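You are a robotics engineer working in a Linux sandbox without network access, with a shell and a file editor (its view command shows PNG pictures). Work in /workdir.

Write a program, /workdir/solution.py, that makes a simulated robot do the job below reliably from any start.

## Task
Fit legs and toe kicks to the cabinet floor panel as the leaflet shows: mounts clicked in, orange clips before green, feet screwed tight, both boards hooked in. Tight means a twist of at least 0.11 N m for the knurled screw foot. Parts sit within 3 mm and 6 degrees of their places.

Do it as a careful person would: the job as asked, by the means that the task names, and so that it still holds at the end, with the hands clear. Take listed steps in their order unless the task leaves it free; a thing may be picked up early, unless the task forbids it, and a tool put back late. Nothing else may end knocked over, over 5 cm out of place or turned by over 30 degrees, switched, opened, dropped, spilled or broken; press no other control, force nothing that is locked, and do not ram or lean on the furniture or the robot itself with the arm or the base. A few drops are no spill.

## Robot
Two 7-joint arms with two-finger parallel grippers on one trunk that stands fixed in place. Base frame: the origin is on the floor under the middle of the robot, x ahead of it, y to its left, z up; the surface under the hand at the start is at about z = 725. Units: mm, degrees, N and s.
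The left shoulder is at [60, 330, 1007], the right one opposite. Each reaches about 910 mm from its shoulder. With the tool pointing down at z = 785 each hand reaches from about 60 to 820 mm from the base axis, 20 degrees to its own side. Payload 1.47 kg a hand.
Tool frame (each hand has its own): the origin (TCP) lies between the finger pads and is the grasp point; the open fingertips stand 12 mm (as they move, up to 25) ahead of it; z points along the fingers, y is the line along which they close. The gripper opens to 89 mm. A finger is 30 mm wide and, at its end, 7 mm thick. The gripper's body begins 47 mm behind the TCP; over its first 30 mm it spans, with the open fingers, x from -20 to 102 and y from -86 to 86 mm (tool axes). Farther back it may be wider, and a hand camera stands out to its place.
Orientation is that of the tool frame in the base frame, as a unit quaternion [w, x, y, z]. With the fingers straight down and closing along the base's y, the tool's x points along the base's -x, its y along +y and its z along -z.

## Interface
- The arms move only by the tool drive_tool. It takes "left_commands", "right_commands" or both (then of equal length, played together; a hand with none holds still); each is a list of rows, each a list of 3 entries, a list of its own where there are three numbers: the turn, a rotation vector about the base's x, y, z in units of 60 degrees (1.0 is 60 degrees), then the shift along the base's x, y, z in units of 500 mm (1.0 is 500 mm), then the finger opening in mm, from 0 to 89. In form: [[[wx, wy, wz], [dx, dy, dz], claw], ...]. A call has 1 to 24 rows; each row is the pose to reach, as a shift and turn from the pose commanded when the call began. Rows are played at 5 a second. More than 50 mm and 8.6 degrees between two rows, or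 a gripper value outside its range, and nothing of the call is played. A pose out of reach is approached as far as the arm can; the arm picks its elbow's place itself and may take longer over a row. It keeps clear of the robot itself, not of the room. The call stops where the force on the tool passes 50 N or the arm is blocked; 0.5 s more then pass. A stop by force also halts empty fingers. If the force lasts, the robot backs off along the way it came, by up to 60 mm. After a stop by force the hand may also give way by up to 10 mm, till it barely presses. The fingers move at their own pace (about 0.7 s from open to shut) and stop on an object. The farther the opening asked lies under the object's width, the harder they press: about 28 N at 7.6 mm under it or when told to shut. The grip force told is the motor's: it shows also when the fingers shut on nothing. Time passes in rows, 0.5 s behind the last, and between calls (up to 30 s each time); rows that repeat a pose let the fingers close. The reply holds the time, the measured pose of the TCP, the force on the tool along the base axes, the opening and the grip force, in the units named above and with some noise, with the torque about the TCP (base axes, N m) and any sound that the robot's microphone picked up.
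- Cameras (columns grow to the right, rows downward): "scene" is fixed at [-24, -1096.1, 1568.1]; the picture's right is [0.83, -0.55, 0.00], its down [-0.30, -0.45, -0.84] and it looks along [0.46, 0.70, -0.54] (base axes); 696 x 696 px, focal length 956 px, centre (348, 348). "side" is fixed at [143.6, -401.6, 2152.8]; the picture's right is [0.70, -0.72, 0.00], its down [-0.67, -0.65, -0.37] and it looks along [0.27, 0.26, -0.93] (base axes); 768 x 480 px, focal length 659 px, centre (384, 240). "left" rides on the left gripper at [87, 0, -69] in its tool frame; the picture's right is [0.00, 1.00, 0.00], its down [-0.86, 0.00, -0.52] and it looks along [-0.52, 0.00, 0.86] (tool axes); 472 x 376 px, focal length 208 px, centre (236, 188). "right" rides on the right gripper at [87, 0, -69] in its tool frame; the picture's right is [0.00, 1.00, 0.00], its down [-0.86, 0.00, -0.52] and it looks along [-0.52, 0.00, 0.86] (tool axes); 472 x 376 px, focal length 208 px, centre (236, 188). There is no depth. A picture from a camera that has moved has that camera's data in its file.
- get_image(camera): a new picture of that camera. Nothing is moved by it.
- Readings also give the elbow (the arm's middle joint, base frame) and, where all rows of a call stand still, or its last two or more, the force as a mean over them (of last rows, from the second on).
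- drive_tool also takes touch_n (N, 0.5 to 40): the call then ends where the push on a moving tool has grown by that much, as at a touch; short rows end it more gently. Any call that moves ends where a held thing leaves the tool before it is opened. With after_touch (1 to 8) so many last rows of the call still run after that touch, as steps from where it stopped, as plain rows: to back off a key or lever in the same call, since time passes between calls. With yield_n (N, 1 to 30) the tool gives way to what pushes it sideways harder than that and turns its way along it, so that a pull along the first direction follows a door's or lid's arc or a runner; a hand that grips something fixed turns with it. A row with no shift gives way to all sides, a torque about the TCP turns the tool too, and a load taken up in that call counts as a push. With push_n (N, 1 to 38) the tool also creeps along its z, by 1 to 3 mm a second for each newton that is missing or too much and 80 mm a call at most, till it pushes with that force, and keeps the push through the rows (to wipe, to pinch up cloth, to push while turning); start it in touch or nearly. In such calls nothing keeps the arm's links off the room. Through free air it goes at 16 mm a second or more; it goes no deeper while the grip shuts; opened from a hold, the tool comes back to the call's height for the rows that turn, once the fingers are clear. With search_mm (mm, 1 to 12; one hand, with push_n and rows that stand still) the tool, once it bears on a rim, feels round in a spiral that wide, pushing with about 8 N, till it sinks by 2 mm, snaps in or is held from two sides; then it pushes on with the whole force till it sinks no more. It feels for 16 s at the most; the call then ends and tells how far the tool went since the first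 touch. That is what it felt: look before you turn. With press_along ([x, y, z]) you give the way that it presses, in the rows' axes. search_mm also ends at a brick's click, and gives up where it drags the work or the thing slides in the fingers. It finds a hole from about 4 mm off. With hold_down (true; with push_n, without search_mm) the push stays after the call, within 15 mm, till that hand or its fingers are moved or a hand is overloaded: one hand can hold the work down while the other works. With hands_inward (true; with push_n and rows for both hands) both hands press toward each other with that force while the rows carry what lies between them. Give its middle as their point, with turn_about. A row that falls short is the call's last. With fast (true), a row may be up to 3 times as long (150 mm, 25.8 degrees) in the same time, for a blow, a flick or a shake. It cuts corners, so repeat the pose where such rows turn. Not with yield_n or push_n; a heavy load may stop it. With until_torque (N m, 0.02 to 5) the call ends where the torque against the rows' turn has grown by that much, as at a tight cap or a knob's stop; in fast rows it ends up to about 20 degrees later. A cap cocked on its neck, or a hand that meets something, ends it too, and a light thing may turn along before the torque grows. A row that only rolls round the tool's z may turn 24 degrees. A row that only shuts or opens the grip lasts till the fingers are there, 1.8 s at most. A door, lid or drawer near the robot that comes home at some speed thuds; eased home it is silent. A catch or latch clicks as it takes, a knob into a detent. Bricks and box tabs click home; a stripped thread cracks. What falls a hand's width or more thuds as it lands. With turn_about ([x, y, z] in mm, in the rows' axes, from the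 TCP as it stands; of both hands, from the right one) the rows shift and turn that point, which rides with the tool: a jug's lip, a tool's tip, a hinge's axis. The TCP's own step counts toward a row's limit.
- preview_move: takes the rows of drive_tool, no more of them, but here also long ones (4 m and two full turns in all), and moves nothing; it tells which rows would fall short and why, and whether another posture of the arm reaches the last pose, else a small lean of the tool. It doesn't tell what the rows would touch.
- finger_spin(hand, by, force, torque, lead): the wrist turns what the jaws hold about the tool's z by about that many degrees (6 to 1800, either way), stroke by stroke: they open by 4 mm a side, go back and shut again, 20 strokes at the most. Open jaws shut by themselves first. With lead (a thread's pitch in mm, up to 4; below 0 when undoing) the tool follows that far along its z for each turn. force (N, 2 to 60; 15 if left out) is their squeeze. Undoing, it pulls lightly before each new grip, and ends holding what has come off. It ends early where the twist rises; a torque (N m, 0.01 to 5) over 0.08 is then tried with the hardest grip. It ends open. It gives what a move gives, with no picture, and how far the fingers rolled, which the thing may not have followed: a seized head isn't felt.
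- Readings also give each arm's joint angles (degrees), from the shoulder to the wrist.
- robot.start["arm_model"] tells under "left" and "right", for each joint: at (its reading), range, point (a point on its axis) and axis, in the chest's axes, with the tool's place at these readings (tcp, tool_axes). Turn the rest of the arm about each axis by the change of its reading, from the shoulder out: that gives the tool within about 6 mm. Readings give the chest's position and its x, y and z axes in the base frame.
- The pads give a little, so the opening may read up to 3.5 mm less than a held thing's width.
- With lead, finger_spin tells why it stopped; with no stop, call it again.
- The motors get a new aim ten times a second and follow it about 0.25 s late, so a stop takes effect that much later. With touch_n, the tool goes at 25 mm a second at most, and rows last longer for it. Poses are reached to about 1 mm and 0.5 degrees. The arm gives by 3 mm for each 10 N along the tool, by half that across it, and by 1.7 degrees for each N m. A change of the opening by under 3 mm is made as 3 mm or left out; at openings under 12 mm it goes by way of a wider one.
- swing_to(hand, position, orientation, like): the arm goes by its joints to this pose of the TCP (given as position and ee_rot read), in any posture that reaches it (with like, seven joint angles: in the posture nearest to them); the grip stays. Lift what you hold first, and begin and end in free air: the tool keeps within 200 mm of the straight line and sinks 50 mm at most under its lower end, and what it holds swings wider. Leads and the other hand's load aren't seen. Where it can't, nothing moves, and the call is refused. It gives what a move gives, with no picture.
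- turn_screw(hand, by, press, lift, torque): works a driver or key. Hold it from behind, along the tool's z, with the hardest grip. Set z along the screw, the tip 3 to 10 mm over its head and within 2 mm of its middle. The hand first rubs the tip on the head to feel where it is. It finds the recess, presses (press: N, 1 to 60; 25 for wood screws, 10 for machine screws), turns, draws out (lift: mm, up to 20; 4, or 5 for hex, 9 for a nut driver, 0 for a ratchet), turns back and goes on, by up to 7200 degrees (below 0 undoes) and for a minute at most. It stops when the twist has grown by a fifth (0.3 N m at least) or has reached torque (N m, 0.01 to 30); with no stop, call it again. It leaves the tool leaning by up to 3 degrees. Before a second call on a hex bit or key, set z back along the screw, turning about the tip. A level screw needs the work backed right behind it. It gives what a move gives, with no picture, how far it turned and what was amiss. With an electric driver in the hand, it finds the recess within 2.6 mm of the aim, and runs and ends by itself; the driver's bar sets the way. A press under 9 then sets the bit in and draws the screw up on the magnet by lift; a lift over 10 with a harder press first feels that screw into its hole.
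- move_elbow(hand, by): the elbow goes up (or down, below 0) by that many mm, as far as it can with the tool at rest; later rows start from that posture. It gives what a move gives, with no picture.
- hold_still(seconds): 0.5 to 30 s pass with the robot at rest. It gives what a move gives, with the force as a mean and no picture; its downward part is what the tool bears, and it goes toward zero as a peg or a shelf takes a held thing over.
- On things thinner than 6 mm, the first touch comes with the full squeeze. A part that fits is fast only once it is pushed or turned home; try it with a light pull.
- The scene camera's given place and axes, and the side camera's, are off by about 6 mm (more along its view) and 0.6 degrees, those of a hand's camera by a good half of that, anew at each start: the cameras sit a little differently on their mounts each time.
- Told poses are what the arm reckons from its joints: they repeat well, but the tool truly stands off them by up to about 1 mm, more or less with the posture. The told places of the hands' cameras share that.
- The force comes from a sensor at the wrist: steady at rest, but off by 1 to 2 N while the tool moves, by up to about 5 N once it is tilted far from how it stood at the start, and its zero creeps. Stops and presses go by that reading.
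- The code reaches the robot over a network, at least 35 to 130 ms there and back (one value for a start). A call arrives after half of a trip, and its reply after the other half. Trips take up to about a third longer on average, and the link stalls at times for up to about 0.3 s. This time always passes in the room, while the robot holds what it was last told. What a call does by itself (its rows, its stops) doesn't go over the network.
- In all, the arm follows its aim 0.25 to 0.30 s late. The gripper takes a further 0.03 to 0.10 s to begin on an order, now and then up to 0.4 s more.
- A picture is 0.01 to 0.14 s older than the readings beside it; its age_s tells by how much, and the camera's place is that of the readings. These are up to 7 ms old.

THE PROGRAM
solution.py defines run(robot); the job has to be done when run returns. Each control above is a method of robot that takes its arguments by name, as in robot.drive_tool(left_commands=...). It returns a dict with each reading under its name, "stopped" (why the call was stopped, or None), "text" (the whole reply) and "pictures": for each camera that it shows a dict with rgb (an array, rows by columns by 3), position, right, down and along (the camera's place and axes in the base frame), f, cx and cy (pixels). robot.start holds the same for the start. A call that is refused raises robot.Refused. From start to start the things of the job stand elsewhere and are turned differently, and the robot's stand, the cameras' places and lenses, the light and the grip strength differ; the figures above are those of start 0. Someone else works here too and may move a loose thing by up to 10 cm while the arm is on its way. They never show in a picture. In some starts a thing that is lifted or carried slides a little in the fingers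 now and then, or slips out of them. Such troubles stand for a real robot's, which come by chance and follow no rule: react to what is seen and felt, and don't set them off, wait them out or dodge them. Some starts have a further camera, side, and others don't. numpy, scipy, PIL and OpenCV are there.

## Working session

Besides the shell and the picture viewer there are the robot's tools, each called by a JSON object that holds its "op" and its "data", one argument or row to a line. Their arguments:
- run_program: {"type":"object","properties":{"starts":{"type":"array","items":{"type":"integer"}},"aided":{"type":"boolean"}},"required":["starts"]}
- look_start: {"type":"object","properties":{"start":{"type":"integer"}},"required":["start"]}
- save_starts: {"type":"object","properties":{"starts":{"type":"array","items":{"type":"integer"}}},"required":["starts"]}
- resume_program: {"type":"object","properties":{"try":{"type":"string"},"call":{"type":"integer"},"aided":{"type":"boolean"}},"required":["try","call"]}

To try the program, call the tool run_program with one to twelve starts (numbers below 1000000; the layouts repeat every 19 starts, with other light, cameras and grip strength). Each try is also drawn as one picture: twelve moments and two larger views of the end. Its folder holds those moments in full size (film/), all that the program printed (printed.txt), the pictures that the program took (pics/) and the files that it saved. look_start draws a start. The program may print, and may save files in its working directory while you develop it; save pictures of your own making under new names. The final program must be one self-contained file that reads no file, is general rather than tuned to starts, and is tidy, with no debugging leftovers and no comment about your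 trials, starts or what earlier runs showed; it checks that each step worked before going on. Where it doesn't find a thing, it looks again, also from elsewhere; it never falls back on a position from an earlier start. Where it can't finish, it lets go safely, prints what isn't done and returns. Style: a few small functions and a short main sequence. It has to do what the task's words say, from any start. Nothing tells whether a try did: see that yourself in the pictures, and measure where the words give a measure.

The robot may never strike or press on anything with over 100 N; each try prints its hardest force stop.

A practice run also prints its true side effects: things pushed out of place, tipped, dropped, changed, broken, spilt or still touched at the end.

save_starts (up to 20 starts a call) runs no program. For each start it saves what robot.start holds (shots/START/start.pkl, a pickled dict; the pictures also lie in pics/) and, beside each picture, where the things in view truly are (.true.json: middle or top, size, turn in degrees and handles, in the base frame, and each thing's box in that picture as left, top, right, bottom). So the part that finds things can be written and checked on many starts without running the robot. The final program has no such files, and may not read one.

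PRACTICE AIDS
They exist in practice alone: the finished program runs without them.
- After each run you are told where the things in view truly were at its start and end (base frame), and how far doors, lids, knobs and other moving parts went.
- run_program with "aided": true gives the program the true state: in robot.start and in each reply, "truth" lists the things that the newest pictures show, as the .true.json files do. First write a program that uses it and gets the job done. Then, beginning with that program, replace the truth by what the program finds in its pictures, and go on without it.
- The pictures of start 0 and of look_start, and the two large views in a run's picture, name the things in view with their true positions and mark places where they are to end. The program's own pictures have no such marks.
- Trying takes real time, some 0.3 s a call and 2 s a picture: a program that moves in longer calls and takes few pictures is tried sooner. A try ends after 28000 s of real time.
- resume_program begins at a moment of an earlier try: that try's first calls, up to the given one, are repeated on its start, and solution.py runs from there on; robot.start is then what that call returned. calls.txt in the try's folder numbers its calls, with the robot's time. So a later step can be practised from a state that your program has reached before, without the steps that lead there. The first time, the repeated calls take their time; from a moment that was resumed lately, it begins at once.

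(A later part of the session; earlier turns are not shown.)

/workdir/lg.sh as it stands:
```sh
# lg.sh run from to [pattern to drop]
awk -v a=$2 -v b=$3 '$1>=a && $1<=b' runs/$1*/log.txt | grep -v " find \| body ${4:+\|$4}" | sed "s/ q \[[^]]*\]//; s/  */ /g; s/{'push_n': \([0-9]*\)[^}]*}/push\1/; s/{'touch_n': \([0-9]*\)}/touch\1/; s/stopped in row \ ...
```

{"op": "run_program", "data": {
  "starts": [104,105,106,107,108,109,110,111,112,113,114,115]
}}

```text
start 104: the program ran to its end; ended at 1709 s after 1058 calls; force stops 0; side effects: none; picture: runs/024_start104/film.png
truly, at the start (base frame, mm): square cabinet leg middle [708.0, 362.0, 772.0], turned -135.0 degrees; square cabinet leg middle [534.0, 214.0, 772.0], turned -2.0 degrees; square cabinet leg middle [757.0, 111.0, 772.0], turned -64.0 degrees; square cabinet leg middle [675.0, 209.0, 772.0], turned -32.0 degrees; orange kick clip middle [611.0, -327.0, 732.0], turned -176.0 degrees; orange kick clip middle [541.0, -325.0, 732.0], turned -4.0 degrees; green kick clip middle [754.0, -320.0, 732.0], turned -81.0 degrees; green kick clip middle [799.0, -434.0, 732.0], turned -115.0 degrees; long toe kick middle [646.0, 275.0, 779.0], turned -180.0 degrees; short toe kick middle [759.0, -505.0, 779.0], turned -1.0 degrees; black leg mount middle [461.0, 113.0, 740.0], turned 166.0 degrees; knurled screw foot middle [614.0, -612.0, 743.0], turned 120.0 degrees; black leg mount middle [471.0, 190.0, 740.0], turned 166.0 degrees; knurled screw foot middle [529.0, -449.0, 743.0], turned 74.0 degrees; black leg mount middle [578.0, 116.0, 740.0], turned -115.0 degrees; knurled screw foot middle [931.0, -318.0, 743.0], turned 47.0 degrees
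truly, at the end (base frame, mm): square cabinet leg middle [570.0, -9.0, 793.0], turned -90.0 degrees; square cabinet leg middle [710.0, -189.0, 793.0], turned -91.0 degrees; square cabinet leg middle [571.0, -190.0, 793.0], turned 179.0 degrees; square cabinet leg middle [710.0, -9.0, 793.0], turned -91.0 degrees; orange kick clip middle [559.0, -10.0, 774.0], turned -90.0 degrees; orange kick clip middle [559.0, -189.0, 774.0], turned -91.0 degrees; green kick clip middle [710.0, -202.0, 774.0], turned 0.0 degrees; green kick clip middle [571.0, -202.0, 788.0], turned -1.0 degrees; long toe kick middle [528.0, -100.0, 793.0], turned -90.0 degrees; short toe kick middle [649.0, -233.0, 793.0], turned 0.0 degrees; black leg mount middle [570.0, -189.0, 752.0], turned 90.0 degrees; knurled screw foot middle [710.0, -9.0, 839.0], turned 178.0 degrees; black leg mount middle [710.0, -9.0, 752.0], turned -180.0 degrees; knurled screw foot middle [570.0, -9.0, 839.0], turned 135.0 degrees; black leg mount middle [710.0, -189.0, 752.0], turned -180.0 degrees; knurled screw foot middle [571.0, -190.0, 839.0], turned 53.0 degrees
! a leg slipped out of the fingers 334

start 105: the program ran to its end; ended at 907 s after 682 calls; force stops 0; side effects: none; picture: runs/024_start105/film.png
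truly, at the start (base frame, mm): square cabinet leg middle [769.0, -45.0, 772.0], turned -82.0 degrees; square cabinet leg middle [671.0, 198.0, 772.0], turned 78.0 degrees; square cabinet leg middle [527.0, 125.0, 772.0], turned 118.0 degrees; square cabinet leg middle [803.0, 159.0, 772.0], turned 39.0 degrees; orange kick clip middle [679.0, -332.0, 732.0], turned -98.0 degrees; orange kick clip middle [569.0, -582.0, 732.0], turned -84.0 degrees; green kick clip middle [743.0, -545.0, 732.0], turned -35.0 degrees; green kick clip middle [775.0, -457.0, 732.0], turned 102.0 degrees; long toe kick middle [546.0, 322.0, 779.0], turned -179.0 degrees; short toe kick middle [576.0, -470.0, 779.0], turned 1.0 degrees; black leg mount middle [451.0, 143.0, 740.0], turned -161.0 degrees; knurled screw foot middle [416.0, -104.0, 743.0], turned 96.0 degrees; black leg mount middle [434.0, 256.0, 740.0], turned 85.0 degrees; knurled screw foot middle [465.0, -358.0, 743.0], turned -168.0 degrees; black leg mount middle [638.0, 98.0, 740.0], turned 172.0 degrees; knurled screw foot middle [562.0, -371.0, 743.0], turned -1.0 degrees
truly, at the end (base frame, mm): square cabinet leg middle [661.0, -10.0, 793.0], turned -90.0 degrees; square cabinet leg middle [521.0, -190.0, 793.0], turned 0.0 degrees; square cabinet leg middle [661.0, -191.0, 793.0], turned 90.0 degrees; square cabinet leg middle [521.0, -10.0, 793.0], turned 90.0 degrees; orange kick clip middle [509.0, -10.0, 774.0], turned -90.0 degrees; orange kick clip middle [508.0, -190.0, 774.0], turned -90.0 degrees; green kick clip middle [521.0, -203.0, 788.0], turned 0.0 degrees; green kick clip middle [661.0, -203.0, 774.0], turned 0.0 degrees; long toe kick middle [546.0, 322.0, 779.0], turned -179.0 degrees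; short toe kick middle [574.0, -428.0, 779.0], turned -68.0 degrees; black leg mount middle [661.0, -190.0, 752.0], turned 180.0 degrees; knurled screw foot middle [416.0, -104.0, 743.0], turned 96.0 degrees; black leg mount middle [521.0, -10.0, 752.0], turned 180.0 degrees; knurled screw foot middle [467.0, -337.0, 743.0], turned -138.0 degrees; black leg mount middle [521.0, -190.0, 752.0], turned 90.0 degrees; knurled screw foot middle [580.0, -357.0, 743.0], turned 6.0 degrees
! a foot has been moved 540
Stopped: LOST ['short board']. Not done: foot, foot, foot, foot, long board, short board

start 106: the program ran to its end; ended at 1650 s after 989 calls; force stops 0; side effects: none; picture: runs/024_start106/film.png
truly, at the start (base frame, mm): square cabinet leg middle [706.0, 206.0, 772.0], turned 78.0 degrees; square cabinet leg middle [765.0, -16.0, 772.0], turned 68.0 degrees; square cabinet leg middle [789.0, 158.0, 772.0], turned -136.0 degrees; square cabinet leg middle [868.0, 177.0, 772.0], turned -29.0 degrees; orange kick clip middle [638.0, -239.0, 732.0], turned -82.0 degrees; orange kick clip middle [875.0, -411.0, 732.0], turned -30.0 degrees; green kick clip middle [734.0, -268.0, 732.0], turned 135.0 degrees; green kick clip middle [758.0, -351.0, 732.0], turned -92.0 degrees; long toe kick middle [674.0, 343.0, 779.0], turned 165.0 degrees; short toe kick middle [618.0, -438.0, 779.0], turned 14.0 degrees; black leg mount middle [450.0, 170.0, 740.0], turned -111.0 degrees; knurled screw foot middle [497.0, -258.0, 743.0], turned -148.0 degrees; black leg mount middle [441.0, 276.0, 740.0], turned -113.0 degrees; knurled screw foot middle [448.0, -374.0, 743.0], turned 84.0 degrees; black leg mount middle [625.0, 195.0,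 740.0], turned 155.0 degrees; knurled screw foot middle [637.0, -344.0, 743.0], turned 101.0 degrees
truly, at the end (base frame, mm): square cabinet leg middle [662.0, -140.0, 793.0], turned 90.0 degrees; square cabinet leg middle [662.0, 41.0, 793.0], turned 90.0 degrees; square cabinet leg middle [521.0, -139.0, 793.0], turned -180.0 degrees; square cabinet leg middle [521.0, 40.0, 793.0], turned -1.0 degrees; orange kick clip middle [509.0, 40.0, 774.0], turned -90.0 degrees; orange kick clip middle [509.0, -140.0, 774.0], turned -90.0 degrees; green kick clip middle [661.0, -152.0, 774.0], turned 0.0 degrees; green kick clip middle [521.0, -152.0, 788.0], turned 0.0 degrees; long toe kick middle [477.0, -50.0, 793.0], turned -90.0 degrees; short toe kick middle [599.0, -184.0, 793.0], turned 0.0 degrees; black leg mount middle [661.0, -140.0, 752.0], turned -180.0 degrees; knurled screw foot middle [521.0, 40.0, 839.0], turned -113.0 degrees; black leg mount middle [521.0, 40.0, 752.0], turned -90.0 degrees; knurled screw foot middle [662.0, -140.0, 839.0], turned 120.0 degrees; black leg mount middle [661.0, 40.0, 752.0], turned -180.0 degrees; knurled screw foot middle [662.0, 41.0, 839.0], turned 138.0 degrees

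start 107: the program ran to its end; ended at 1599 s after 957 calls; force stops 0; side effects: none; picture: runs/024_start107/film.png
truly, at the start (base frame, mm): square cabinet leg middle [813.0, 251.0, 772.0], turned 3.0 degrees; square cabinet leg middle [618.0, 249.0, 772.0], turned -113.0 degrees; square cabinet leg middle [502.0, 197.0, 772.0], turned -18.0 degrees; square cabinet leg middle [753.0, 2.0, 772.0], turned 78.0 degrees; orange kick clip middle [672.0, -258.0, 732.0], turned 55.0 degrees; orange kick clip middle [765.0, -110.0, 732.0], turned 176.0 degrees; green kick clip middle [562.0, -561.0, 732.0], turned -78.0 degrees; green kick clip middle [760.0, -316.0, 732.0], turned -91.0 degrees; long toe kick middle [710.0, 307.0, 775.0], turned 0.0 degrees; short toe kick middle [629.0, -414.0, 779.0], turned 5.0 degrees; black leg mount middle [468.0, 371.0, 740.0], turned 69.0 degrees; knurled screw foot middle [439.0, -281.0, 743.0], turned 79.0 degrees; black leg mount middle [568.0, 410.0, 740.0], turned -103.0 degrees; knurled screw foot middle [452.0, -425.0, 743.0], turned -48.0 degrees; black leg mount middle [700.0, 240.0, 740.0], turned 0.0 degrees; knurled screw foot middle [649.0, -339.0, 743.0], turned 103.0 degrees
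truly, at the end (base frame, mm): square cabinet leg middle [520.0, 40.0, 793.0], turned 0.0 degrees; square cabinet leg middle [520.0, -140.0, 793.0], turned 89.0 degrees; square cabinet leg middle [660.0, -140.0, 793.0], turned -90.0 degrees; square cabinet leg middle [660.0, 40.0, 793.0], turned 90.0 degrees; orange kick clip middle [507.0, 40.0, 774.0], turned -90.0 degrees; orange kick clip middle [508.0, -140.0, 774.0], turned -90.0 degrees; green kick clip middle [660.0, -152.0, 774.0], turned 0.0 degrees; green kick clip middle [520.0, -152.0, 788.0], turned 0.0 degrees; long toe kick middle [475.0, -51.0, 793.0], turned -90.0 degrees; short toe kick middle [598.0, -184.0, 793.0], turned 0.0 degrees; black leg mount middle [660.0, -140.0, 752.0], turned 90.0 degrees; knurled screw foot middle [660.0, 40.0, 839.0], turned 117.0 degrees; black leg mount middle [660.0, 40.0, 752.0], turned -180.0 degrees; knurled screw foot middle [660.0, -140.0, 839.0], turned 18.0 degrees; black leg mount middle [520.0, 40.0, 752.0], turned -90.0 degrees; knurled screw foot middle [520.0, -140.0, 839.0], turned 49.0 degrees

start 108: the program ran to its end; ended at 1588 s after 920 calls; force stops 0; side effects: none; picture: runs/024_start108/film.png
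truly, at the start (base frame, mm): square cabinet leg middle [922.0, 261.0, 772.0], turned 95.0 degrees; square cabinet leg middle [779.0, 227.0, 772.0], turned 28.0 degrees; square cabinet leg middle [546.0, 318.0, 772.0], turned -39.0 degrees; square cabinet leg middle [652.0, 308.0, 772.0], turned -97.0 degrees; orange kick clip middle [656.0, -223.0, 732.0], turned -85.0 degrees; orange kick clip middle [497.0, -445.0, 732.0], turned 100.0 degrees; green kick clip middle [694.0, -298.0, 732.0], turned 72.0 degrees; green kick clip middle [794.0, -292.0, 732.0], turned -94.0 degrees; long toe kick middle [640.0, 377.0, 779.0], turned -180.0 degrees; short toe kick middle [647.0, -377.0, 779.0], turned 0.0 degrees; black leg mount middle [463.0, 73.0, 740.0], turned -168.0 degrees; knurled screw foot middle [461.0, -122.0, 743.0], turned 91.0 degrees; black leg mount middle [472.0, 302.0, 740.0], turned -19.0 degrees; knurled screw foot middle [620.0, -487.0, 743.0], turned -114.0 degrees; black leg mount middle [576.0, 249.0, 740.0], turned -85.0 degrees; knurled screw foot middle [467.0, -269.0, 743.0], turned -23.0 degrees
truly, at the end (base frame, mm): square cabinet leg middle [571.0, 90.0, 793.0], turned 90.0 degrees; square cabinet leg middle [711.0, 90.0, 793.0], turned 0.0 degrees; square cabinet leg middle [712.0, -90.0, 793.0], turned -90.0 degrees; square cabinet leg middle [571.0, -90.0, 793.0], turned 180.0 degrees; orange kick clip middle [558.0, 90.0, 774.0], turned -90.0 degrees; orange kick clip middle [559.0, -90.0, 774.0], turned -90.0 degrees; green kick clip middle [571.0, -103.0, 788.0], turned -1.0 degrees; green kick clip middle [711.0, -102.0, 774.0], turned -1.0 degrees; long toe kick middle [526.0, 0.0, 793.0], turned -90.0 degrees;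 short toe kick middle [649.0, -134.0, 793.0], turned 0.0 degrees; black leg mount middle [711.0, -90.0, 752.0], turned -180.0 degrees; knurled screw foot middle [711.0, 90.0, 839.0], turned 127.0 degrees; black leg mount middle [571.0, -90.0, 752.0], turned 0.0 degrees; knurled screw foot middle [571.0, 90.0, 839.0], turned -48.0 degrees; black leg mount middle [571.0, 90.0, 752.0], turned 0.0 degrees; knurled screw foot middle [712.0, -90.0, 839.0], turned -16.0 degrees

start 109: the program ran to its end; ended at 1533 s after 933 calls; force stops 0; side effects: none; picture: runs/024_start109/film.png
truly, at the start (base frame, mm): square cabinet leg middle [458.0, 179.0, 772.0], turned -86.0 degrees; square cabinet leg middle [724.0, 206.0, 772.0], turned -24.0 degrees; square cabinet leg middle [768.0, 70.0, 772.0], turned -173.0 degrees; square cabinet leg middle [804.0, 198.0, 772.0], turned -72.0 degrees; orange kick clip middle [703.0, -558.0, 732.0], turned 127.0 degrees; orange kick clip middle [811.0, -421.0, 732.0], turned 102.0 degrees; green kick clip middle [756.0, -305.0, 732.0], turned -100.0 degrees; green kick clip middle [670.0, -304.0, 732.0], turned -101.0 degrees; long toe kick middle [555.0, 355.0, 775.0], turned 175.0 degrees; short toe kick middle [599.0, -475.0, 779.0], turned -2.0 degrees; black leg mount middle [422.0, 101.0, 740.0], turned 117.0 degrees; knurled screw foot middle [483.0, -318.0, 743.0], turned -121.0 degrees; black leg mount middle [460.0, 284.0, 740.0], turned 180.0 degrees; knurled screw foot middle [488.0, -406.0, 743.0], turned -20.0 degrees; black leg mount middle [515.0, 103.0, 740.0], turned -119.0 degrees; knurled screw foot middle [680.0, -399.0, 743.0], turned 153.0 degrees
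truly, at the end (base frame, mm): square cabinet leg middle [660.0, -190.0, 793.0], turned 179.0 degrees; square cabinet leg middle [520.0, -190.0, 793.0], turned -90.0 degrees; square cabinet leg middle [660.0, -10.0, 793.0], turned 180.0 degrees; square cabinet leg middle [520.0, -10.0, 793.0], turned -90.0 degrees; orange kick clip middle [507.0, -9.0, 774.0], turned -91.0 degrees; orange kick clip middle [508.0, -189.0, 774.0], turned -91.0 degrees; green kick clip middle [520.0, -202.0, 788.0], turned -1.0 degrees; green kick clip middle [660.0, -202.0, 774.0], turned 0.0 degrees; long toe kick middle [475.0, -98.0, 793.0], turned -90.0 degrees; short toe kick middle [598.0, -233.0, 793.0], turned 0.0 degrees; black leg mount middle [520.0, -190.0, 752.0], turned 90.0 degrees; knurled screw foot middle [520.0, -10.0, 839.0], turned -86.0 degrees; black leg mount middle [520.0, -10.0, 752.0], turned -90.0 degrees; knurled screw foot middle [520.0, -190.0, 839.0], turned -74.0 degrees; black leg mount middle [660.0, -190.0, 752.0], turned 180.0 degrees; knurled screw foot middle [660.0, -190.0, 839.0], turned 127.0 degrees

start 110: the program ran to its end; ended at 1589 s after 929 calls; force stops 0; side effects: none; picture: runs/024_start110/film.png
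truly, at the start (base frame, mm): square cabinet leg middle [568.0, 127.0, 772.0], turned -59.0 degrees; square cabinet leg middle [773.0, 22.0, 772.0], turned -128.0 degrees; square cabinet leg middle [637.0, 106.0, 772.0], turned -79.0 degrees; square cabinet leg middle [737.0, 203.0, 772.0], turned -129.0 degrees; orange kick clip middle [645.0, -304.0, 732.0], turned -118.0 degrees; orange kick clip middle [627.0, -400.0, 732.0], turned -100.0 degrees; green kick clip middle [767.0, -214.0, 732.0], turned 170.0 degrees; green kick clip middle [768.0, -395.0, 732.0], turned 107.0 degrees; long toe kick middle [682.0, 278.0, 779.0], turned -180.0 degrees; short toe kick middle [754.0, -481.0, 775.0], turned 171.0 degrees; black leg mount middle [449.0, 104.0, 740.0], turned -161.0 degrees; knurled screw foot middle [474.0, -315.0, 743.0], turned 74.0 degrees; black leg mount middle [473.0, 252.0, 740.0], turned -78.0 degrees; knurled screw foot middle [463.0, -404.0, 743.0], turned -13.0 degrees; black leg mount middle [733.0, 94.0, 740.0], turned 89.0 degrees; knurled screw foot middle [546.0, -336.0, 743.0], turned -95.0 degrees
truly, at the end (base frame, mm): square cabinet leg middle [661.0, -190.0, 793.0], turned -91.0 degrees; square cabinet leg middle [521.0, -10.0, 793.0], turned -90.0 degrees; square cabinet leg middle [521.0, -190.0, 793.0], turned -90.0 degrees; square cabinet leg middle [660.0, -10.0, 793.0], turned -90.0 degrees; orange kick clip middle [508.0, -10.0, 774.0], turned -90.0 degrees; orange kick clip middle [508.0, -190.0, 774.0], turned -90.0 degrees; green kick clip middle [661.0, -202.0, 774.0], turned -1.0 degrees; green kick clip middle [521.0, -202.0, 788.0], turned 0.0 degrees; long toe kick middle [476.0, -99.0, 793.0], turned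 -90.0 degrees; short toe kick middle [599.0, -235.0, 793.0], turned 0.0 degrees; black leg mount middle [661.0, -190.0, 752.0], turned 90.0 degrees; knurled screw foot middle [521.0, -10.0, 839.0], turned 111.0 degrees; black leg mount middle [661.0, -10.0, 752.0], turned -90.0 degrees; knurled screw foot middle [661.0, -190.0, 839.0], turned 23.0 degrees; black leg mount middle [521.0, -190.0, 752.0], turned 0.0 degrees; knurled screw foot middle [660.0, -10.0, 839.0], turned -62.0 degrees

start 111: the program ran to its end; ended at 1686 s after 1017 calls; force stops 0; side effects: none; picture: runs/024_start111/film.png
truly, at the start (base frame, mm): square cabinet leg middle [426.0, -157.0, 772.0], turned -143.0 degrees; square cabinet leg middle [839.0, 244.0, 772.0], turned 158.0 degrees; square cabinet leg middle [656.0, 339.0, 772.0], turned -129.0 degrees; square cabinet leg middle [549.0, 363.0, 772.0], turned -2.0 degrees; orange kick clip middle [644.0, -314.0, 732.0], turned -90.0 degrees; orange kick clip middle [452.0, -307.0, 732.0], turned -155.0 degrees; green kick clip middle [738.0, -315.0, 732.0], turned -90.0 degrees; green kick clip middle [758.0, -201.0, 732.0], turned 177.0 degrees; long toe kick middle [566.0, 272.0, 779.0], turned -179.0 degrees; short toe kick middle [739.0, -478.0, 775.0], turned -106.0 degrees; black leg mount middle [664.0, 153.0, 740.0], turned -25.0 degrees; knurled screw foot middle [640.0, -394.0, 743.0], turned 17.0 degrees; black leg mount middle [467.0, 155.0, 740.0], turned 19.0 degrees; knurled screw foot middle [481.0, -417.0, 743.0], turned 100.0 degrees; black leg mount middle [569.0, 124.0, 740.0], turned -180.0 degrees; knurled screw foot middle [534.0, -296.0, 743.0], turned -162.0 degrees
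truly, at the end (base frame, mm): square cabinet leg middle [661.0, -190.0, 793.0], turned 180.0 degrees; square cabinet leg middle [521.0, -10.0, 793.0], turned 179.0 degrees; square cabinet leg middle [661.0, -10.0, 793.0], turned -90.0 degrees; square cabinet leg middle [521.0, -190.0, 793.0], turned 180.0 degrees; orange kick clip middle [508.0, -10.0, 774.0], turned -90.0 degrees; orange kick clip middle [509.0, -190.0, 774.0], turned -90.0 degrees; green kick clip middle [661.0, -203.0, 774.0], turned 0.0 degrees; green kick clip middle [521.0, -203.0, 788.0], turned 0.0 degrees; long toe kick middle [476.0, -99.0, 793.0], turned -90.0 degrees; short toe kick middle [598.0, -235.0, 793.0], turned 0.0 degrees; black leg mount middle [661.0, -10.0, 752.0], turned 0.0 degrees; knurled screw foot middle [661.0, -190.0, 839.0], turned -7.0 degrees; black leg mount middle [661.0, -190.0, 752.0], turned 0.0 degrees; knurled screw foot middle [521.0, -10.0, 839.0], turned 170.0 degrees; black leg mount middle [521.0, -10.0, 752.0], turned 90.0 degrees; knurled screw foot middle [521.0, -190.0, 839.0], turned -97.0 degrees
! a mount slipped out of the fingers 179

start 112: the program ran to its end; ended at 1572 s after 942 calls; force stops 0; side effects: none; picture: runs/024_start112/film.png
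truly, at the start (base frame, mm): square cabinet leg middle [583.0, 171.0, 772.0], turned 27.0 degrees; square cabinet leg middle [732.0, 240.0, 772.0], turned 157.0 degrees; square cabinet leg middle [765.0, 142.0, 772.0], turned 86.0 degrees; square cabinet leg middle [763.0, 341.0, 772.0], turned -104.0 degrees; orange kick clip middle [680.0, -415.0, 732.0], turned -92.0 degrees; orange kick clip middle [649.0, -256.0, 732.0], turned -67.0 degrees; green kick clip middle [750.0, -251.0, 732.0], turned -113.0 degrees; green kick clip middle [790.0, -427.0, 732.0], turned -148.0 degrees; long toe kick middle [547.0, 415.0, 775.0], turned 175.0 degrees; short toe kick middle [583.0, -523.0, 775.0], turned -8.0 degrees; black leg mount middle [447.0, 163.0, 740.0], turned 20.0 degrees; knurled screw foot middle [420.0, -259.0, 743.0], turned -84.0 degrees; black leg mount middle [447.0, 242.0, 740.0], turned -172.0 degrees; knurled screw foot middle [445.0, -394.0, 743.0], turned -24.0 degrees; black leg mount middle [680.0, 153.0, 740.0], turned 154.0 degrees; knurled screw foot middle [546.0, -313.0, 743.0], turned -91.0 degrees
truly, at the end (base frame, mm): square cabinet leg middle [661.0, -140.0, 793.0], turned -1.0 degrees; square cabinet leg middle [521.0, -140.0, 793.0], turned 89.0 degrees; square cabinet leg middle [521.0, 40.0, 793.0], turned 89.0 degrees; square cabinet leg middle [662.0, 40.0, 793.0], turned -91.0 degrees; orange kick clip middle [509.0, 41.0, 774.0], turned -91.0 degrees; orange kick clip middle [509.0, -139.0, 774.0], turned -90.0 degrees; green kick clip middle [661.0, -152.0, 774.0], turned -1.0 degrees; green kick clip middle [521.0, -152.0, 788.0], turned -1.0 degrees; long toe kick middle [477.0, -48.0, 793.0], turned -90.0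 degrees; short toe kick middle [598.0, -184.0, 793.0], turned 0.0 degrees; black leg mount middle [522.0, 40.0, 752.0], turned 0.0 degrees; knurled screw foot middle [521.0, 40.0, 839.0], turned -49.0 degrees; black leg mount middle [521.0, -140.0, 752.0], turned 180.0 degrees; knurled screw foot middle [661.0, -140.0, 839.0], turned 11.0 degrees; black leg mount middle [662.0, 40.0, 752.0], turned 180.0 degrees; knurled screw foot middle [521.0, -140.0, 839.0], turned -56.0 degrees
! a mount has been moved 87

start 113: the program ran to its end; ended at 1599 s after 930 calls; force stops 0; side effects: none; picture: runs/024_start113/film.png
truly, at the start (base frame, mm): square cabinet leg middle [714.0, 192.0, 772.0], turned 145.0 degrees; square cabinet leg middle [468.0, 109.0, 772.0], turned 116.0 degrees; square cabinet leg middle [683.0, 332.0, 772.0], turned -171.0 degrees; square cabinet leg middle [779.0, 278.0, 772.0], turned -30.0 degrees; orange kick clip middle [569.0, -610.0, 732.0], turned 48.0 degrees; orange kick clip middle [693.0, -414.0, 732.0], turned 122.0 degrees; green kick clip middle [716.0, -309.0, 732.0], turned -1.0 degrees; green kick clip middle [876.0, -399.0, 732.0], turned 53.0 degrees; long toe kick middle [577.0, 272.0, 779.0], turned -179.0 degrees; short toe kick middle [598.0, -480.0, 779.0], turned 1.0 degrees; black leg mount middle [416.0, -44.0, 740.0], turned -164.0 degrees; knurled screw foot middle [428.0, -303.0, 743.0], turned -177.0 degrees; black leg mount middle [433.0, 193.0, 740.0], turned -88.0 degrees; knurled screw foot middle [461.0, -400.0, 743.0], turned 122.0 degrees; black leg mount middle [639.0, 172.0, 740.0], turned -18.0 degrees; knurled screw foot middle [500.0, -295.0, 743.0], turned -87.0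 degrees
truly, at the end (base frame, mm): square cabinet leg middle [521.0, -190.0, 793.0], turned 89.0 degrees; square cabinet leg middle [661.0, -191.0, 793.0], turned 90.0 degrees; square cabinet leg middle [522.0, -11.0, 793.0], turned -90.0 degrees; square cabinet leg middle [662.0, -11.0, 793.0], turned -1.0 degrees; orange kick clip middle [509.0, -10.0, 774.0], turned -91.0 degrees; orange kick clip middle [509.0, -190.0, 774.0], turned -90.0 degrees; green kick clip middle [661.0, -203.0, 774.0], turned 0.0 degrees; green kick clip middle [521.0, -203.0, 788.0], turned -1.0 degrees; long toe kick middle [477.0, -100.0, 793.0], turned -90.0 degrees; short toe kick middle [599.0, -235.0, 793.0], turned 0.0 degrees; black leg mount middle [661.0, -191.0, 752.0], turned 180.0 degrees; knurled screw foot middle [522.0, -11.0, 839.0], turned -140.0 degrees; black leg mount middle [522.0, -11.0, 752.0], turned 0.0 degrees; knurled screw foot middle [661.0, -191.0, 839.0], turned 157.0 degrees; black leg mount middle [662.0, -11.0, 752.0], turned 0.0 degrees; knurled screw foot middle [521.0, -190.0, 839.0], turned 8.0 degrees

start 114: the program ran to its end; ended at 1654 s after 1026 calls; force stops 0; side effects: none; picture: runs/024_start114/film.png
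truly, at the start (base frame, mm): square cabinet leg middle [727.0, 229.0, 772.0], turned 150.0 degrees; square cabinet leg middle [503.0, 386.0, 772.0], turned -172.0 degrees; square cabinet leg middle [711.0, 158.0, 772.0], turned 152.0 degrees; square cabinet leg middle [565.0, 416.0, 772.0], turned 135.0 degrees; orange kick clip middle [440.0, -322.0, 732.0], turned -39.0 degrees; orange kick clip middle [762.0, -151.0, 732.0], turned 0.0 degrees; green kick clip middle [662.0, -525.0, 732.0], turned -114.0 degrees; green kick clip middle [825.0, -358.0, 732.0], turned -117.0 degrees; long toe kick middle [582.0, 324.0, 779.0], turned 179.0 degrees; short toe kick middle [639.0, -416.0, 779.0], turned -1.0 degrees; black leg mount middle [468.0, 143.0, 740.0], turned -180.0 degrees; knurled screw foot middle [434.0, -451.0, 743.0], turned -24.0 degrees; black leg mount middle [443.0, 253.0, 740.0], turned 177.0 degrees; knurled screw foot middle [560.0, -500.0, 743.0], turned 175.0 degrees; black leg mount middle [539.0, 151.0, 740.0], turned -90.0 degrees; knurled screw foot middle [665.0, -268.0, 743.0], turned -106.0 degrees
truly, at the end (base frame, mm): square cabinet leg middle [660.0, -140.0, 793.0], turned 89.0 degrees; square cabinet leg middle [660.0, 40.0, 793.0], turned -91.0 degrees; square cabinet leg middle [520.0, -140.0, 793.0], turned 90.0 degrees; square cabinet leg middle [520.0, 40.0, 793.0], turned 89.0 degrees; orange kick clip middle [507.0, 40.0, 774.0], turned -90.0 degrees; orange kick clip middle [508.0, -140.0, 774.0], turned -90.0 degrees; green kick clip middle [660.0, -152.0, 774.0], turned 0.0 degrees; green kick clip middle [520.0, -153.0, 788.0], turned 0.0 degrees; long toe kick middle [476.0, -49.0, 793.0], turned -90.0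 degrees; short toe kick middle [598.0, -185.0, 793.0], turned 0.0 degrees; black leg mount middle [660.0, -140.0, 752.0], turned 90.0 degrees; knurled screw foot middle [520.0, 40.0, 839.0], turned 41.0 degrees; black leg mount middle [660.0, 40.0, 752.0], turned -90.0 degrees; knurled screw foot middle [660.0, -140.0, 839.0], turned -90.0 degrees; black leg mount middle [520.0, -140.0, 752.0], turned -180.0 degrees; knurled screw foot middle [660.0, 40.0, 839.0], turned -69.0 degrees
! a mount has been moved 189

start 115: the program ran to its end; ended at 1658 s after 988 calls; force stops 0; side effects: none; picture: runs/024_start115/film.png
truly, at the start (base frame, mm): square cabinet leg middle [717.0, 46.0, 772.0], turned -131.0 degrees; square cabinet leg middle [678.0, 206.0, 772.0], turned -11.0 degrees; square cabinet leg middle [851.0, 129.0, 772.0], turned 54.0 degrees; square cabinet leg middle [760.0, -113.0, 772.0], turned -42.0 degrees; orange kick clip middle [585.0, -365.0, 732.0], turned -99.0 degrees; orange kick clip middle [591.0, -632.0, 732.0], turned 167.0 degrees; green kick clip middle [731.0, -438.0, 732.0], turned 100.0 degrees; green kick clip middle [579.0, -447.0, 732.0], turned 77.0 degrees; long toe kick middle [559.0, 137.0, 775.0], turned -5.0 degrees; short toe kick middle [610.0, -514.0, 779.0], turned -1.0 degrees; black leg mount middle [499.0, 63.0, 740.0], turned -90.0 degrees; knurled screw foot middle [480.0, -376.0, 743.0], turned 58.0 degrees; black leg mount middle [612.0, 58.0, 740.0], turned -97.0 degrees; knurled screw foot middle [433.0, -480.0, 743.0], turned 107.0 degrees; black leg mount middle [469.0, 288.0, 740.0], turned -23.0 degrees; knurled screw foot middle [416.0, -156.0, 743.0], turned -76.0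 degrees
truly, at the end (base frame, mm): square cabinet leg middle [521.0, -240.0, 793.0], turned -180.0 degrees; square cabinet leg middle [661.0, -239.0, 793.0], turned -90.0 degrees; square cabinet leg middle [521.0, -60.0, 793.0], turned 90.0 degrees; square cabinet leg middle [661.0, -60.0, 793.0], turned -90.0 degrees; orange kick clip middle [508.0, -60.0, 774.0], turned -90.0 degrees; orange kick clip middle [509.0, -240.0, 774.0], turned -90.0 degrees; green kick clip middle [661.0, -252.0, 774.0], turned 0.0 degrees; green kick clip middle [521.0, -252.0, 788.0], turned -1.0 degrees; long toe kick middle [477.0, -151.0, 793.0], turned -90.0 degrees; short toe kick middle [599.0, -284.0, 793.0], turned 0.0 degrees; black leg mount middle [661.0, -60.0, 752.0], turned 180.0 degrees; knurled screw foot middle [661.0, -239.0, 839.0], turned 37.0 degrees; black leg mount middle [521.0, -240.0, 752.0], turned -180.0 degrees; knurled screw foot middle [521.0, -60.0, 839.0], turned -157.0 degrees; black leg mount middle [661.0, -240.0, 752.0], turned -90.0 degrees; knurled screw foot middle [661.0, -60.0, 839.0], turned -70.0 degrees
! a foot has been moved 486
```

```bash
cd /workdir; sh lg.sh 024_start105 425 545 'around\|slide' | cut -c1-175; grep " body " runs/024_start105/log.txt | head -23 | cut -c13-100
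```

```text
 426 587.0 . r 12 [568.5 -64.3 847.1] F [0.1 0.2 0.1] T [-0.04 0.02 0.] o 39.9 
 429 590.0 . r 5 [520.6 -9.7 870.6] F [0.4 0.3 0.] T [-0.05 0.07 0.] o 39.9 
 431 591.1 panel [-0.53 -0.05 -0.78 0.02 0.14 0.] 116 1.0
 431 591.1 host [0.15 -0.08 0. 0. 0. -0.09]
 432 592.2 . r 1 [520.7 -9.6 870.7] F [0.2 0.2 0.1] T [-0.03 0.03 0.] o 39.9 
 433 597.6 . r 33 touch10 [520.5 -9.7 809.1] F [0.4 0.2 0.2] T [-0.03 0.05 0.] o 39.9 
 434 600.2 . r 33 touch10 [521.3 -9.4 794.] F [0.3 0.5 0.6] T [-0.06 0.02 0.] o 39.9 STOP9: touch
 434 600.2 PECK orange clip 0 IN 0.3 [1. -0.4 0.32 0.25 -0.03] right 0
 435 601.3 . r 1 [520.6 -10.1 794.] F [0. 0.2 0.3] T [-0.03 0.01 0.] o 50.2 
 436 602.1 . r 0 swing [520.7 -9.7 798.3] F [0. 0.6 0.3] T [-0.1 0.01 -0.01] o 50.2 
 437 603.8 . r 5 [520.1 -10.4 883.8] F [0.1 0.2 0.2] T [-0.03 0.02 0.] o 50.2 
 439 604.8 panel [0.29 -0.27 -0.54 -0.07 0.14 -0.08] 129 0.99
 439 604.8 AFTER orange clip [-0.42 -0.21 0. 0. 0. 0.26] [0.58 0.84 1.63]
 440 604.8 MOVE 9 orange clip [582.1 -580.6 725. -174.3 0.] right 0 40 0 2.1
 441 609.8 . r 14 [581.8 -581.4 883.9] F [0. 0.3 0.2] T [-0.06 0.01 0.] o 50.2 
 444 611.9 . r 1 [581.3 -581.3 883.8] F [0.2 0.1 0.1] T [-0.02 0.04 -0.01] o 50.2 
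 445 617.0 . r 22 touch5 [580.9 -581. 775.3] F [0.2 0.6 0.2] T [-0.08 0.04 0.] o 50.2 
 448 619.1 . r 1 [581.1 -581.2 775.7] F [0.2 0.4 0.1] T [-0.06 0.04 0.] o 50.2 
 449 620.8 . r 5 touch5 [581.9 -581. 752.2] F [0. 0.2 0.3] T [-0.04 0.01 -0.01] o 50.2 
 450 622.4 . r 1 [581.8 -580.9 752.2] F [-0.1 0.2 0.3] T [-0.04 0. -0.01] o 39.9 
 450 622.4 picked [0.23 -0.37 -0.21 -0.22 -0.24 -0.17]
 452 623.5 hold [0.1 0.25 0.02 0.01 0.11 -0.01] 180 0.94
 453 625.3 . r 1 [581.3 -580.4 764.4] F [0. 0.2 -0.1] T [-0.04 0.02 -0.01] o 39.9 
 453 625.3 route 523.0 [43, 62, 67] [[582, -581, 39], [547, -597, 39], [511, -555, 39], [486, -505, 39], [474, -460, 39], [473, -430, 59], [481, -415,
 454 628.3 . r 12 [481.3 -414.2 798.1] F [0. -0.2 0.2] T [0. 0.02 -0.01] o 39.9 
 457 631.6 . r 7 [507.4 -288.1 818.7] F [0.1 0.2 0.1] T [-0.04 0.03 0.] o 39.9 
 460 634.4 . r 4 [514.1 -231.5 875.8] F [0.3 0.2 -0.2] T [-0.02 0.05 -0.01] o 39.9 
 463 636.9 . r 3 [521. -189.6 867.5] F [-0.1 0.3 0.1] T [-0.04 -0.01 0.] o 39.9 
 465 638.0 panel [0.05 -0.15 -0.22 0.03 0.3 -0.03] 110 1.0
 465 638.0 host [0.46 0.15 0. 0. 0. -0.06]
 466 639.1 . r 1 [520.7 -190.1 867.4] F [0.2 0.5 0.4] T [-0.07 0.04 0.] o 39.9 
 467 644.6 . r 32 touch10 [520. -190.6 806.4] F [0.3 0.3 0.4] T [-0.03 0. 0.02] o 39.9 
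 468 646.9 . r 32 touch10 [520.3 -190.2 794.5] F [0.1 0.4 0.9] T [-0.09 0.02 0.] o 39.9 STOP8: touch
 468 646.9 PECK orange clip 0 IN 0.3 [0.01 -0.02 0.07 0.07 -0.02] right 0
 469 648.0 . r 1 [520.3 -190.2 794.4] F [0.3 0.3 0.] T [-0.05 0.02 0.01] o 50.2 
 470 648.8 . r 0 swing [520.4 -190.2 799.] F [0.2 0.4 0.2] T [-0.05 0.04 -0.01] o 50.2 
 471 650.5 . r 5 [520.2 -190.2 883.3] F [0. 0.4 0.2] T [-0.07 0.01 0.] o 50.2 
 473 651.6 panel [-0.05 0.04 0.1 -0.08 0.25 -0.08] 122 1.0
 473 651.6 AFTER orange clip [0.05 -0.21 0. 0. 0. 0.73] [0.73 0.88 1.52]
 474 651.6 MOVE 10 green clip [762.8 -459. 725. 11.8 0.] right 20 40 0 3.3
 475 656.9 . r 9 [762.3 -458.4 887.4] F [0.2 0.4 0.5] T [-0.04 0.07 -0.03] o 50.2 
 478 660.0 . r 1 [761.6 -460.6 887.5] F [0.2 0.2 0.2] T [-0.01 0.05 -0.02] o 50.2 
 479 664.8 . r 21 touch5 [761.8 -459.1 782.6] F [0.2 0.5 -0.1] T [-0.04 0.03 -0.03] o 50.2 
 482 667.0 . r 1 [761.9 -459.1 782.7] F [0.1 0.2 0.1] T [-0.02 0.04 -0.02] o 50.2 
 483 668.6 . r 5 touch5 [762.2 -459.6 758.6] F [0.3 0.2 0.3] T [-0.01 0.07 -0.03] o 50.2 
 484 670.2 . r 1 [762. -459.3 758.8] F [0.5 0. 0.1] T [0.04 0.07 -0.02] o 39.9 
 484 670.2 picked [0.03 -0.14 -0.12 0.09 0.03 0.04]
 486 671.3 hold [0.66 0.16 0.02 0.01 -0.2 0.05] 205 0.87
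 487 674.1 . r 1 [763.1 -460.2 770.9] F [0.3 0.5 0.3] T [-0.06 0.08 -0.04] o 39.9 
 487 674.1 route 343.0 [56, 62] [[762, -459, 46], [758, -452, 46], [753, -420, 46], [746, -393, 46], [737, -374, 46], [727, -360, 46], [717, -347, 46]
 488 678.2 . r 13 [690.6 -290.3 806.6] F [0.6 0.5 -0.2] T [-0.06 0.1 -0.05] o 39.9 
 491 681.0 . r 4 [671.6 -240.8 862.6] F [0.3 0.6 -0.2] T [-0.07 0.06 -0.03] o 39.9 
 494 683.6 . r 3 [659.8 -190.4 880.2] F [0. 0.6 -0.2] T [-0.07 0.03 -0.01] o 39.9 
 496 684.7 panel [0.11 -0.3 -0.45 -0.27 0.02 0.12] 119 0.98
 496 684.7 host [-0.09 0.19 0. 0. 0. -0.]
 497 685.8 . r 1 [661.6 -189.8 880.6] F [0.3 0.5 0.] T [-0.05 0.04 -0.02] o 39.9 
 498 691.2 . r 34 touch10 [660.9 -189.7 818.5] F [0.5 0.6 0.4] T [-0.04 0.07 -0.03] o 39.9 
 499 694.1 . r 34 touch10 [661.4 -190.4 801.] F [0.4 0.6 0.4] T [-0.07 0.07 -0.03] o 39.9 STOP10: the force on the tool change 
 499 694.1 PECK green clip 0 IN 0.2 [0.35 -0.56 0.4 -0.11 -0.19] right 20
 500 695.1 . r 1 [661. -189.5 800.6] F [0.5 0.3 0.3] T [-0.01 0.07 -0.03] o 50.2 
 501 696.0 . r 0 swing [660.6 -189.5 803.9] F [0.6 0.4 0.] T [-0.05 0.09 -0.04] o 50.2 
 502 697.6 . r 5 [661.3 -189.5 888.5] F [0.6 0.7 -0.2] T [-0.09 0.1 -0.02] o 50.2 
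 504 698.8 panel [0.28 0.35 -0.31 -0.11 0.18 -0.01] 133 0.99
 504 698.8 AFTER green clip [0.7 -0.8 0. 0. 0. 1.88] [0.65 0.7 1.28]
 505 698.8 MOVE 11 green clip [750.5 -534.5 725. -124.5 0.] right 10 64.6 0 2.2
 506 703.4 . r 9 [744. -543.7 882.4] F [0.2 0.4 0.2] T [-0.06 0.04 -0.02] o 74.1 
 509 706.3 . r 1 [741.9 -545.5 881.1] F [0.5 0.7 0.3] T [-0.08 0.1 -0.02] o 74.1 
 510 711.1 . r 21 touch5 [742.4 -544.8 777.3] F [0.4 0.5 0.2] T [-0.06 0.07 -0.03] o 74.1 
 513 713.3 . r 1 [742.5 -544.8 777.5] F [0.4 0.5 0.2] T [-0.05 0.07 -0.03] o 74.1 
 514 715.0 . r 5 touch5 [742.9 -544.5 753.2] F [0.3 0.7 0.4] T [-0.08 0.05 -0.03] o 74.1 
 515 716.5 . r 1 [743.1 -544.5 753.7] F [0.1 0.4 0.3] T [-0.06 0.03 -0.02] o 64.2 
 515 716.5 picked [0.19 -0.33 -0.45 0.27 0.24 0.37]
 517 717.6 hold [0.34 0.17 -0. 0. -0.05 0.] 200 0.87
 518 719.6 . r 1 [742.4 -544.4 765.9] F [0.3 0.6 0.2] T [-0.06 0.06 -0.03] o 64.2 
 518 719.6 route 513.0 [51, 61] [[743, -545, 41], [766, -543, 41], [750, -503, 41], [719, -468, 41], [682, -435, 41], [653, -397, 41], [635, -354, 41]
 519 723.3 . r 15 [619.4 -297. 777.7] F [0.4 0.3 0.4] T [-0.01 0.06 -0.02] o 64.2 
 522 726.5 . r 6 [574.6 -225.9 851.2] F [0.1 0.3 -0.4] T [-0.03 0.02 -0.02] o 64.2 
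 525 729.3 . r 4 [519.7 -202. 875.3] F [0.2 0.2 -0.3] T [-0.02 0.03 -0.01] o 64.2 
 527 730.4 panel [-0.3 -0.09 0.58 -0.08 0.19 -0.01] 113 0.96
 527 730.4 host [0.54 -0.39 0. 0. 0. -0.03]
 528 731.6 . r 1 [520.1 -202.9 875.] F [0.5 0.4 -0.1] T [-0.04 0.06 -0.02] o 64.2 
 529 737.0 . r 29 touch10 [519.7 -203. 814.9] F [0.2 0.3 0.2] T [-0.02 0.05 0.] o 64.2 
 530 738.8 . r 29 touch10 [520.6 -202.9 809.7] F [0.1 0.4 0.9] T [-0.07 0.03 -0.02] o 64.2 STOP5: touch
 530 738.8 PECK green clip 0 IN -0.1 [1.19 0.14 0.3 0.35 0.16] right 10
 531 739.8 . r 1 [519.2 -202.9 809.6] F [0. 0.6 0.2] T [-0.08 0.01 -0.01] o 74.1 
 532 740.7 . r 0 swing [519.2 -202.6 814.1] F [0.1 0.4 0.1] T [-0.04 0.02 -0.03] o 74.1 
 533 742.2 . r 4 [519.2 -203.4 880.3] F [0.1 0.5 0.3] T [-0.06 0.04 -0.02] o 74.1 
 535 743.2 panel [0.09 -0.09 0.34 -0.06 0.18 0.04] 120 0.99
 535 743.2 AFTER green clip [0.34 -0.04 0. 0. 0. 0.46] [0.93 0.89 1.54]
 536 743.2 MOVE 12 foot [465.9 -356.9 725. -0. 0.] right 0 47 30 0.0
 537 750.5 . r 1 [519.2 -203.6 884.6] F [0.4 0.6 -0.2] T [-0.07 0.07 -0.03] o 56.6 
 538 753.6 . r 4 [466.4 -356.4 882.7] F [0.5 0.6 0.] T [-0.08 0.07 0.] o 56.6 
 540 754.8 MISHAP a foot has been moved
 542 757.8 . r 1 [465.6 -357. 882.5] F [0.4 0.5 -0.1] T [-0.07 0.06 0.] o 66.1 
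 543 758.7 . r 0 swing [465.6 -356.9 886.2] F [0.2 0.7 0.1] T [-0.11 0.03 -0.01] o 66.1 
 544 760.1 . r 4 [449.7 -461.7 1000.5] F [0.2 0.8 -0.1] T [-0.08 0.04 -0.05] o 66.1 
 545 761.7 . r 0 swing [449.8 -462.1 1000.3] F [0.5 0.6 0.] T [-0.08 0.08 -0.04] o 66.1 
body panel [ 589.7 -100.   725.     0.     0. ] [ 590. -100.  734.]
body leaflet [ 818.3 -140.1  725.     1.3   30. ] [ 899. -138.  863.]
body stand [ 570.3 -478.6  725.     1.4    0. ] [ 570. -479.  735.]
body stand [ 545.6  329.3  725.  -179.2    0. ] [546. 329. 735.]
body next bay [589.7 405.  725.    0.    0. ] [590. 480. 762.]
body long board [ 545.6  329.3  728.9 -179.2    0. ] [546. 321. 779.]
body leg [802.8 158.9 725.   38.7   0. ] [803. 159. 772.]
body leg [769.  -45.1 725.    8.4   0. ] [769. -45. 772.]
body leg [670.8 197.8 725.   77.7   0. ] [671. 198. 772.]
body leg [526.6 125.4 725.   28.    0. ] [527. 125. 772.]
body mount [527.8 240.3 725.   63.5   0. ] [528. 240. 740.]
body mount [637.3  97.5 725.   81.9   0. ] [637.  97. 740.]
body mount [433.  255.6 725.   85.6   0. ] [433. 256. 740.]
body mount [450.6 143.  725.   18.7   0. ] [451. 143. 740.]
body foot [ 764.  -114.8  725.    -0.     0. ] [ 764. -115.  743.]
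body foot [ 416.6 -104.2  725.    -0.     0. ] [ 417. -104.  743.]
body foot [ 562.6 -369.6  725.     0.     0. ] [ 563. -370.  743.]
body foot [ 465.9 -356.9  725.    -0.     0. ] [ 466. -357.  743.]
body orange clip [ 690.7 -333.   725.   171.9    0. ] [ 679. -331.  732.]
body orange clip [ 582.1 -580.6  725.  -174.3    0. ] [ 570. -582.  732.]
body green clip [ 762.8 -459.   725.    11.8    0. ] [ 775. -456.  732.]
body green clip [ 750.5 -534.5  725.  -124.5    0. ] [ 744. -545.  732.]
body panel [ 590.8 -100.2  725.     0.     0. ] [ 591. -100.  734.]
```

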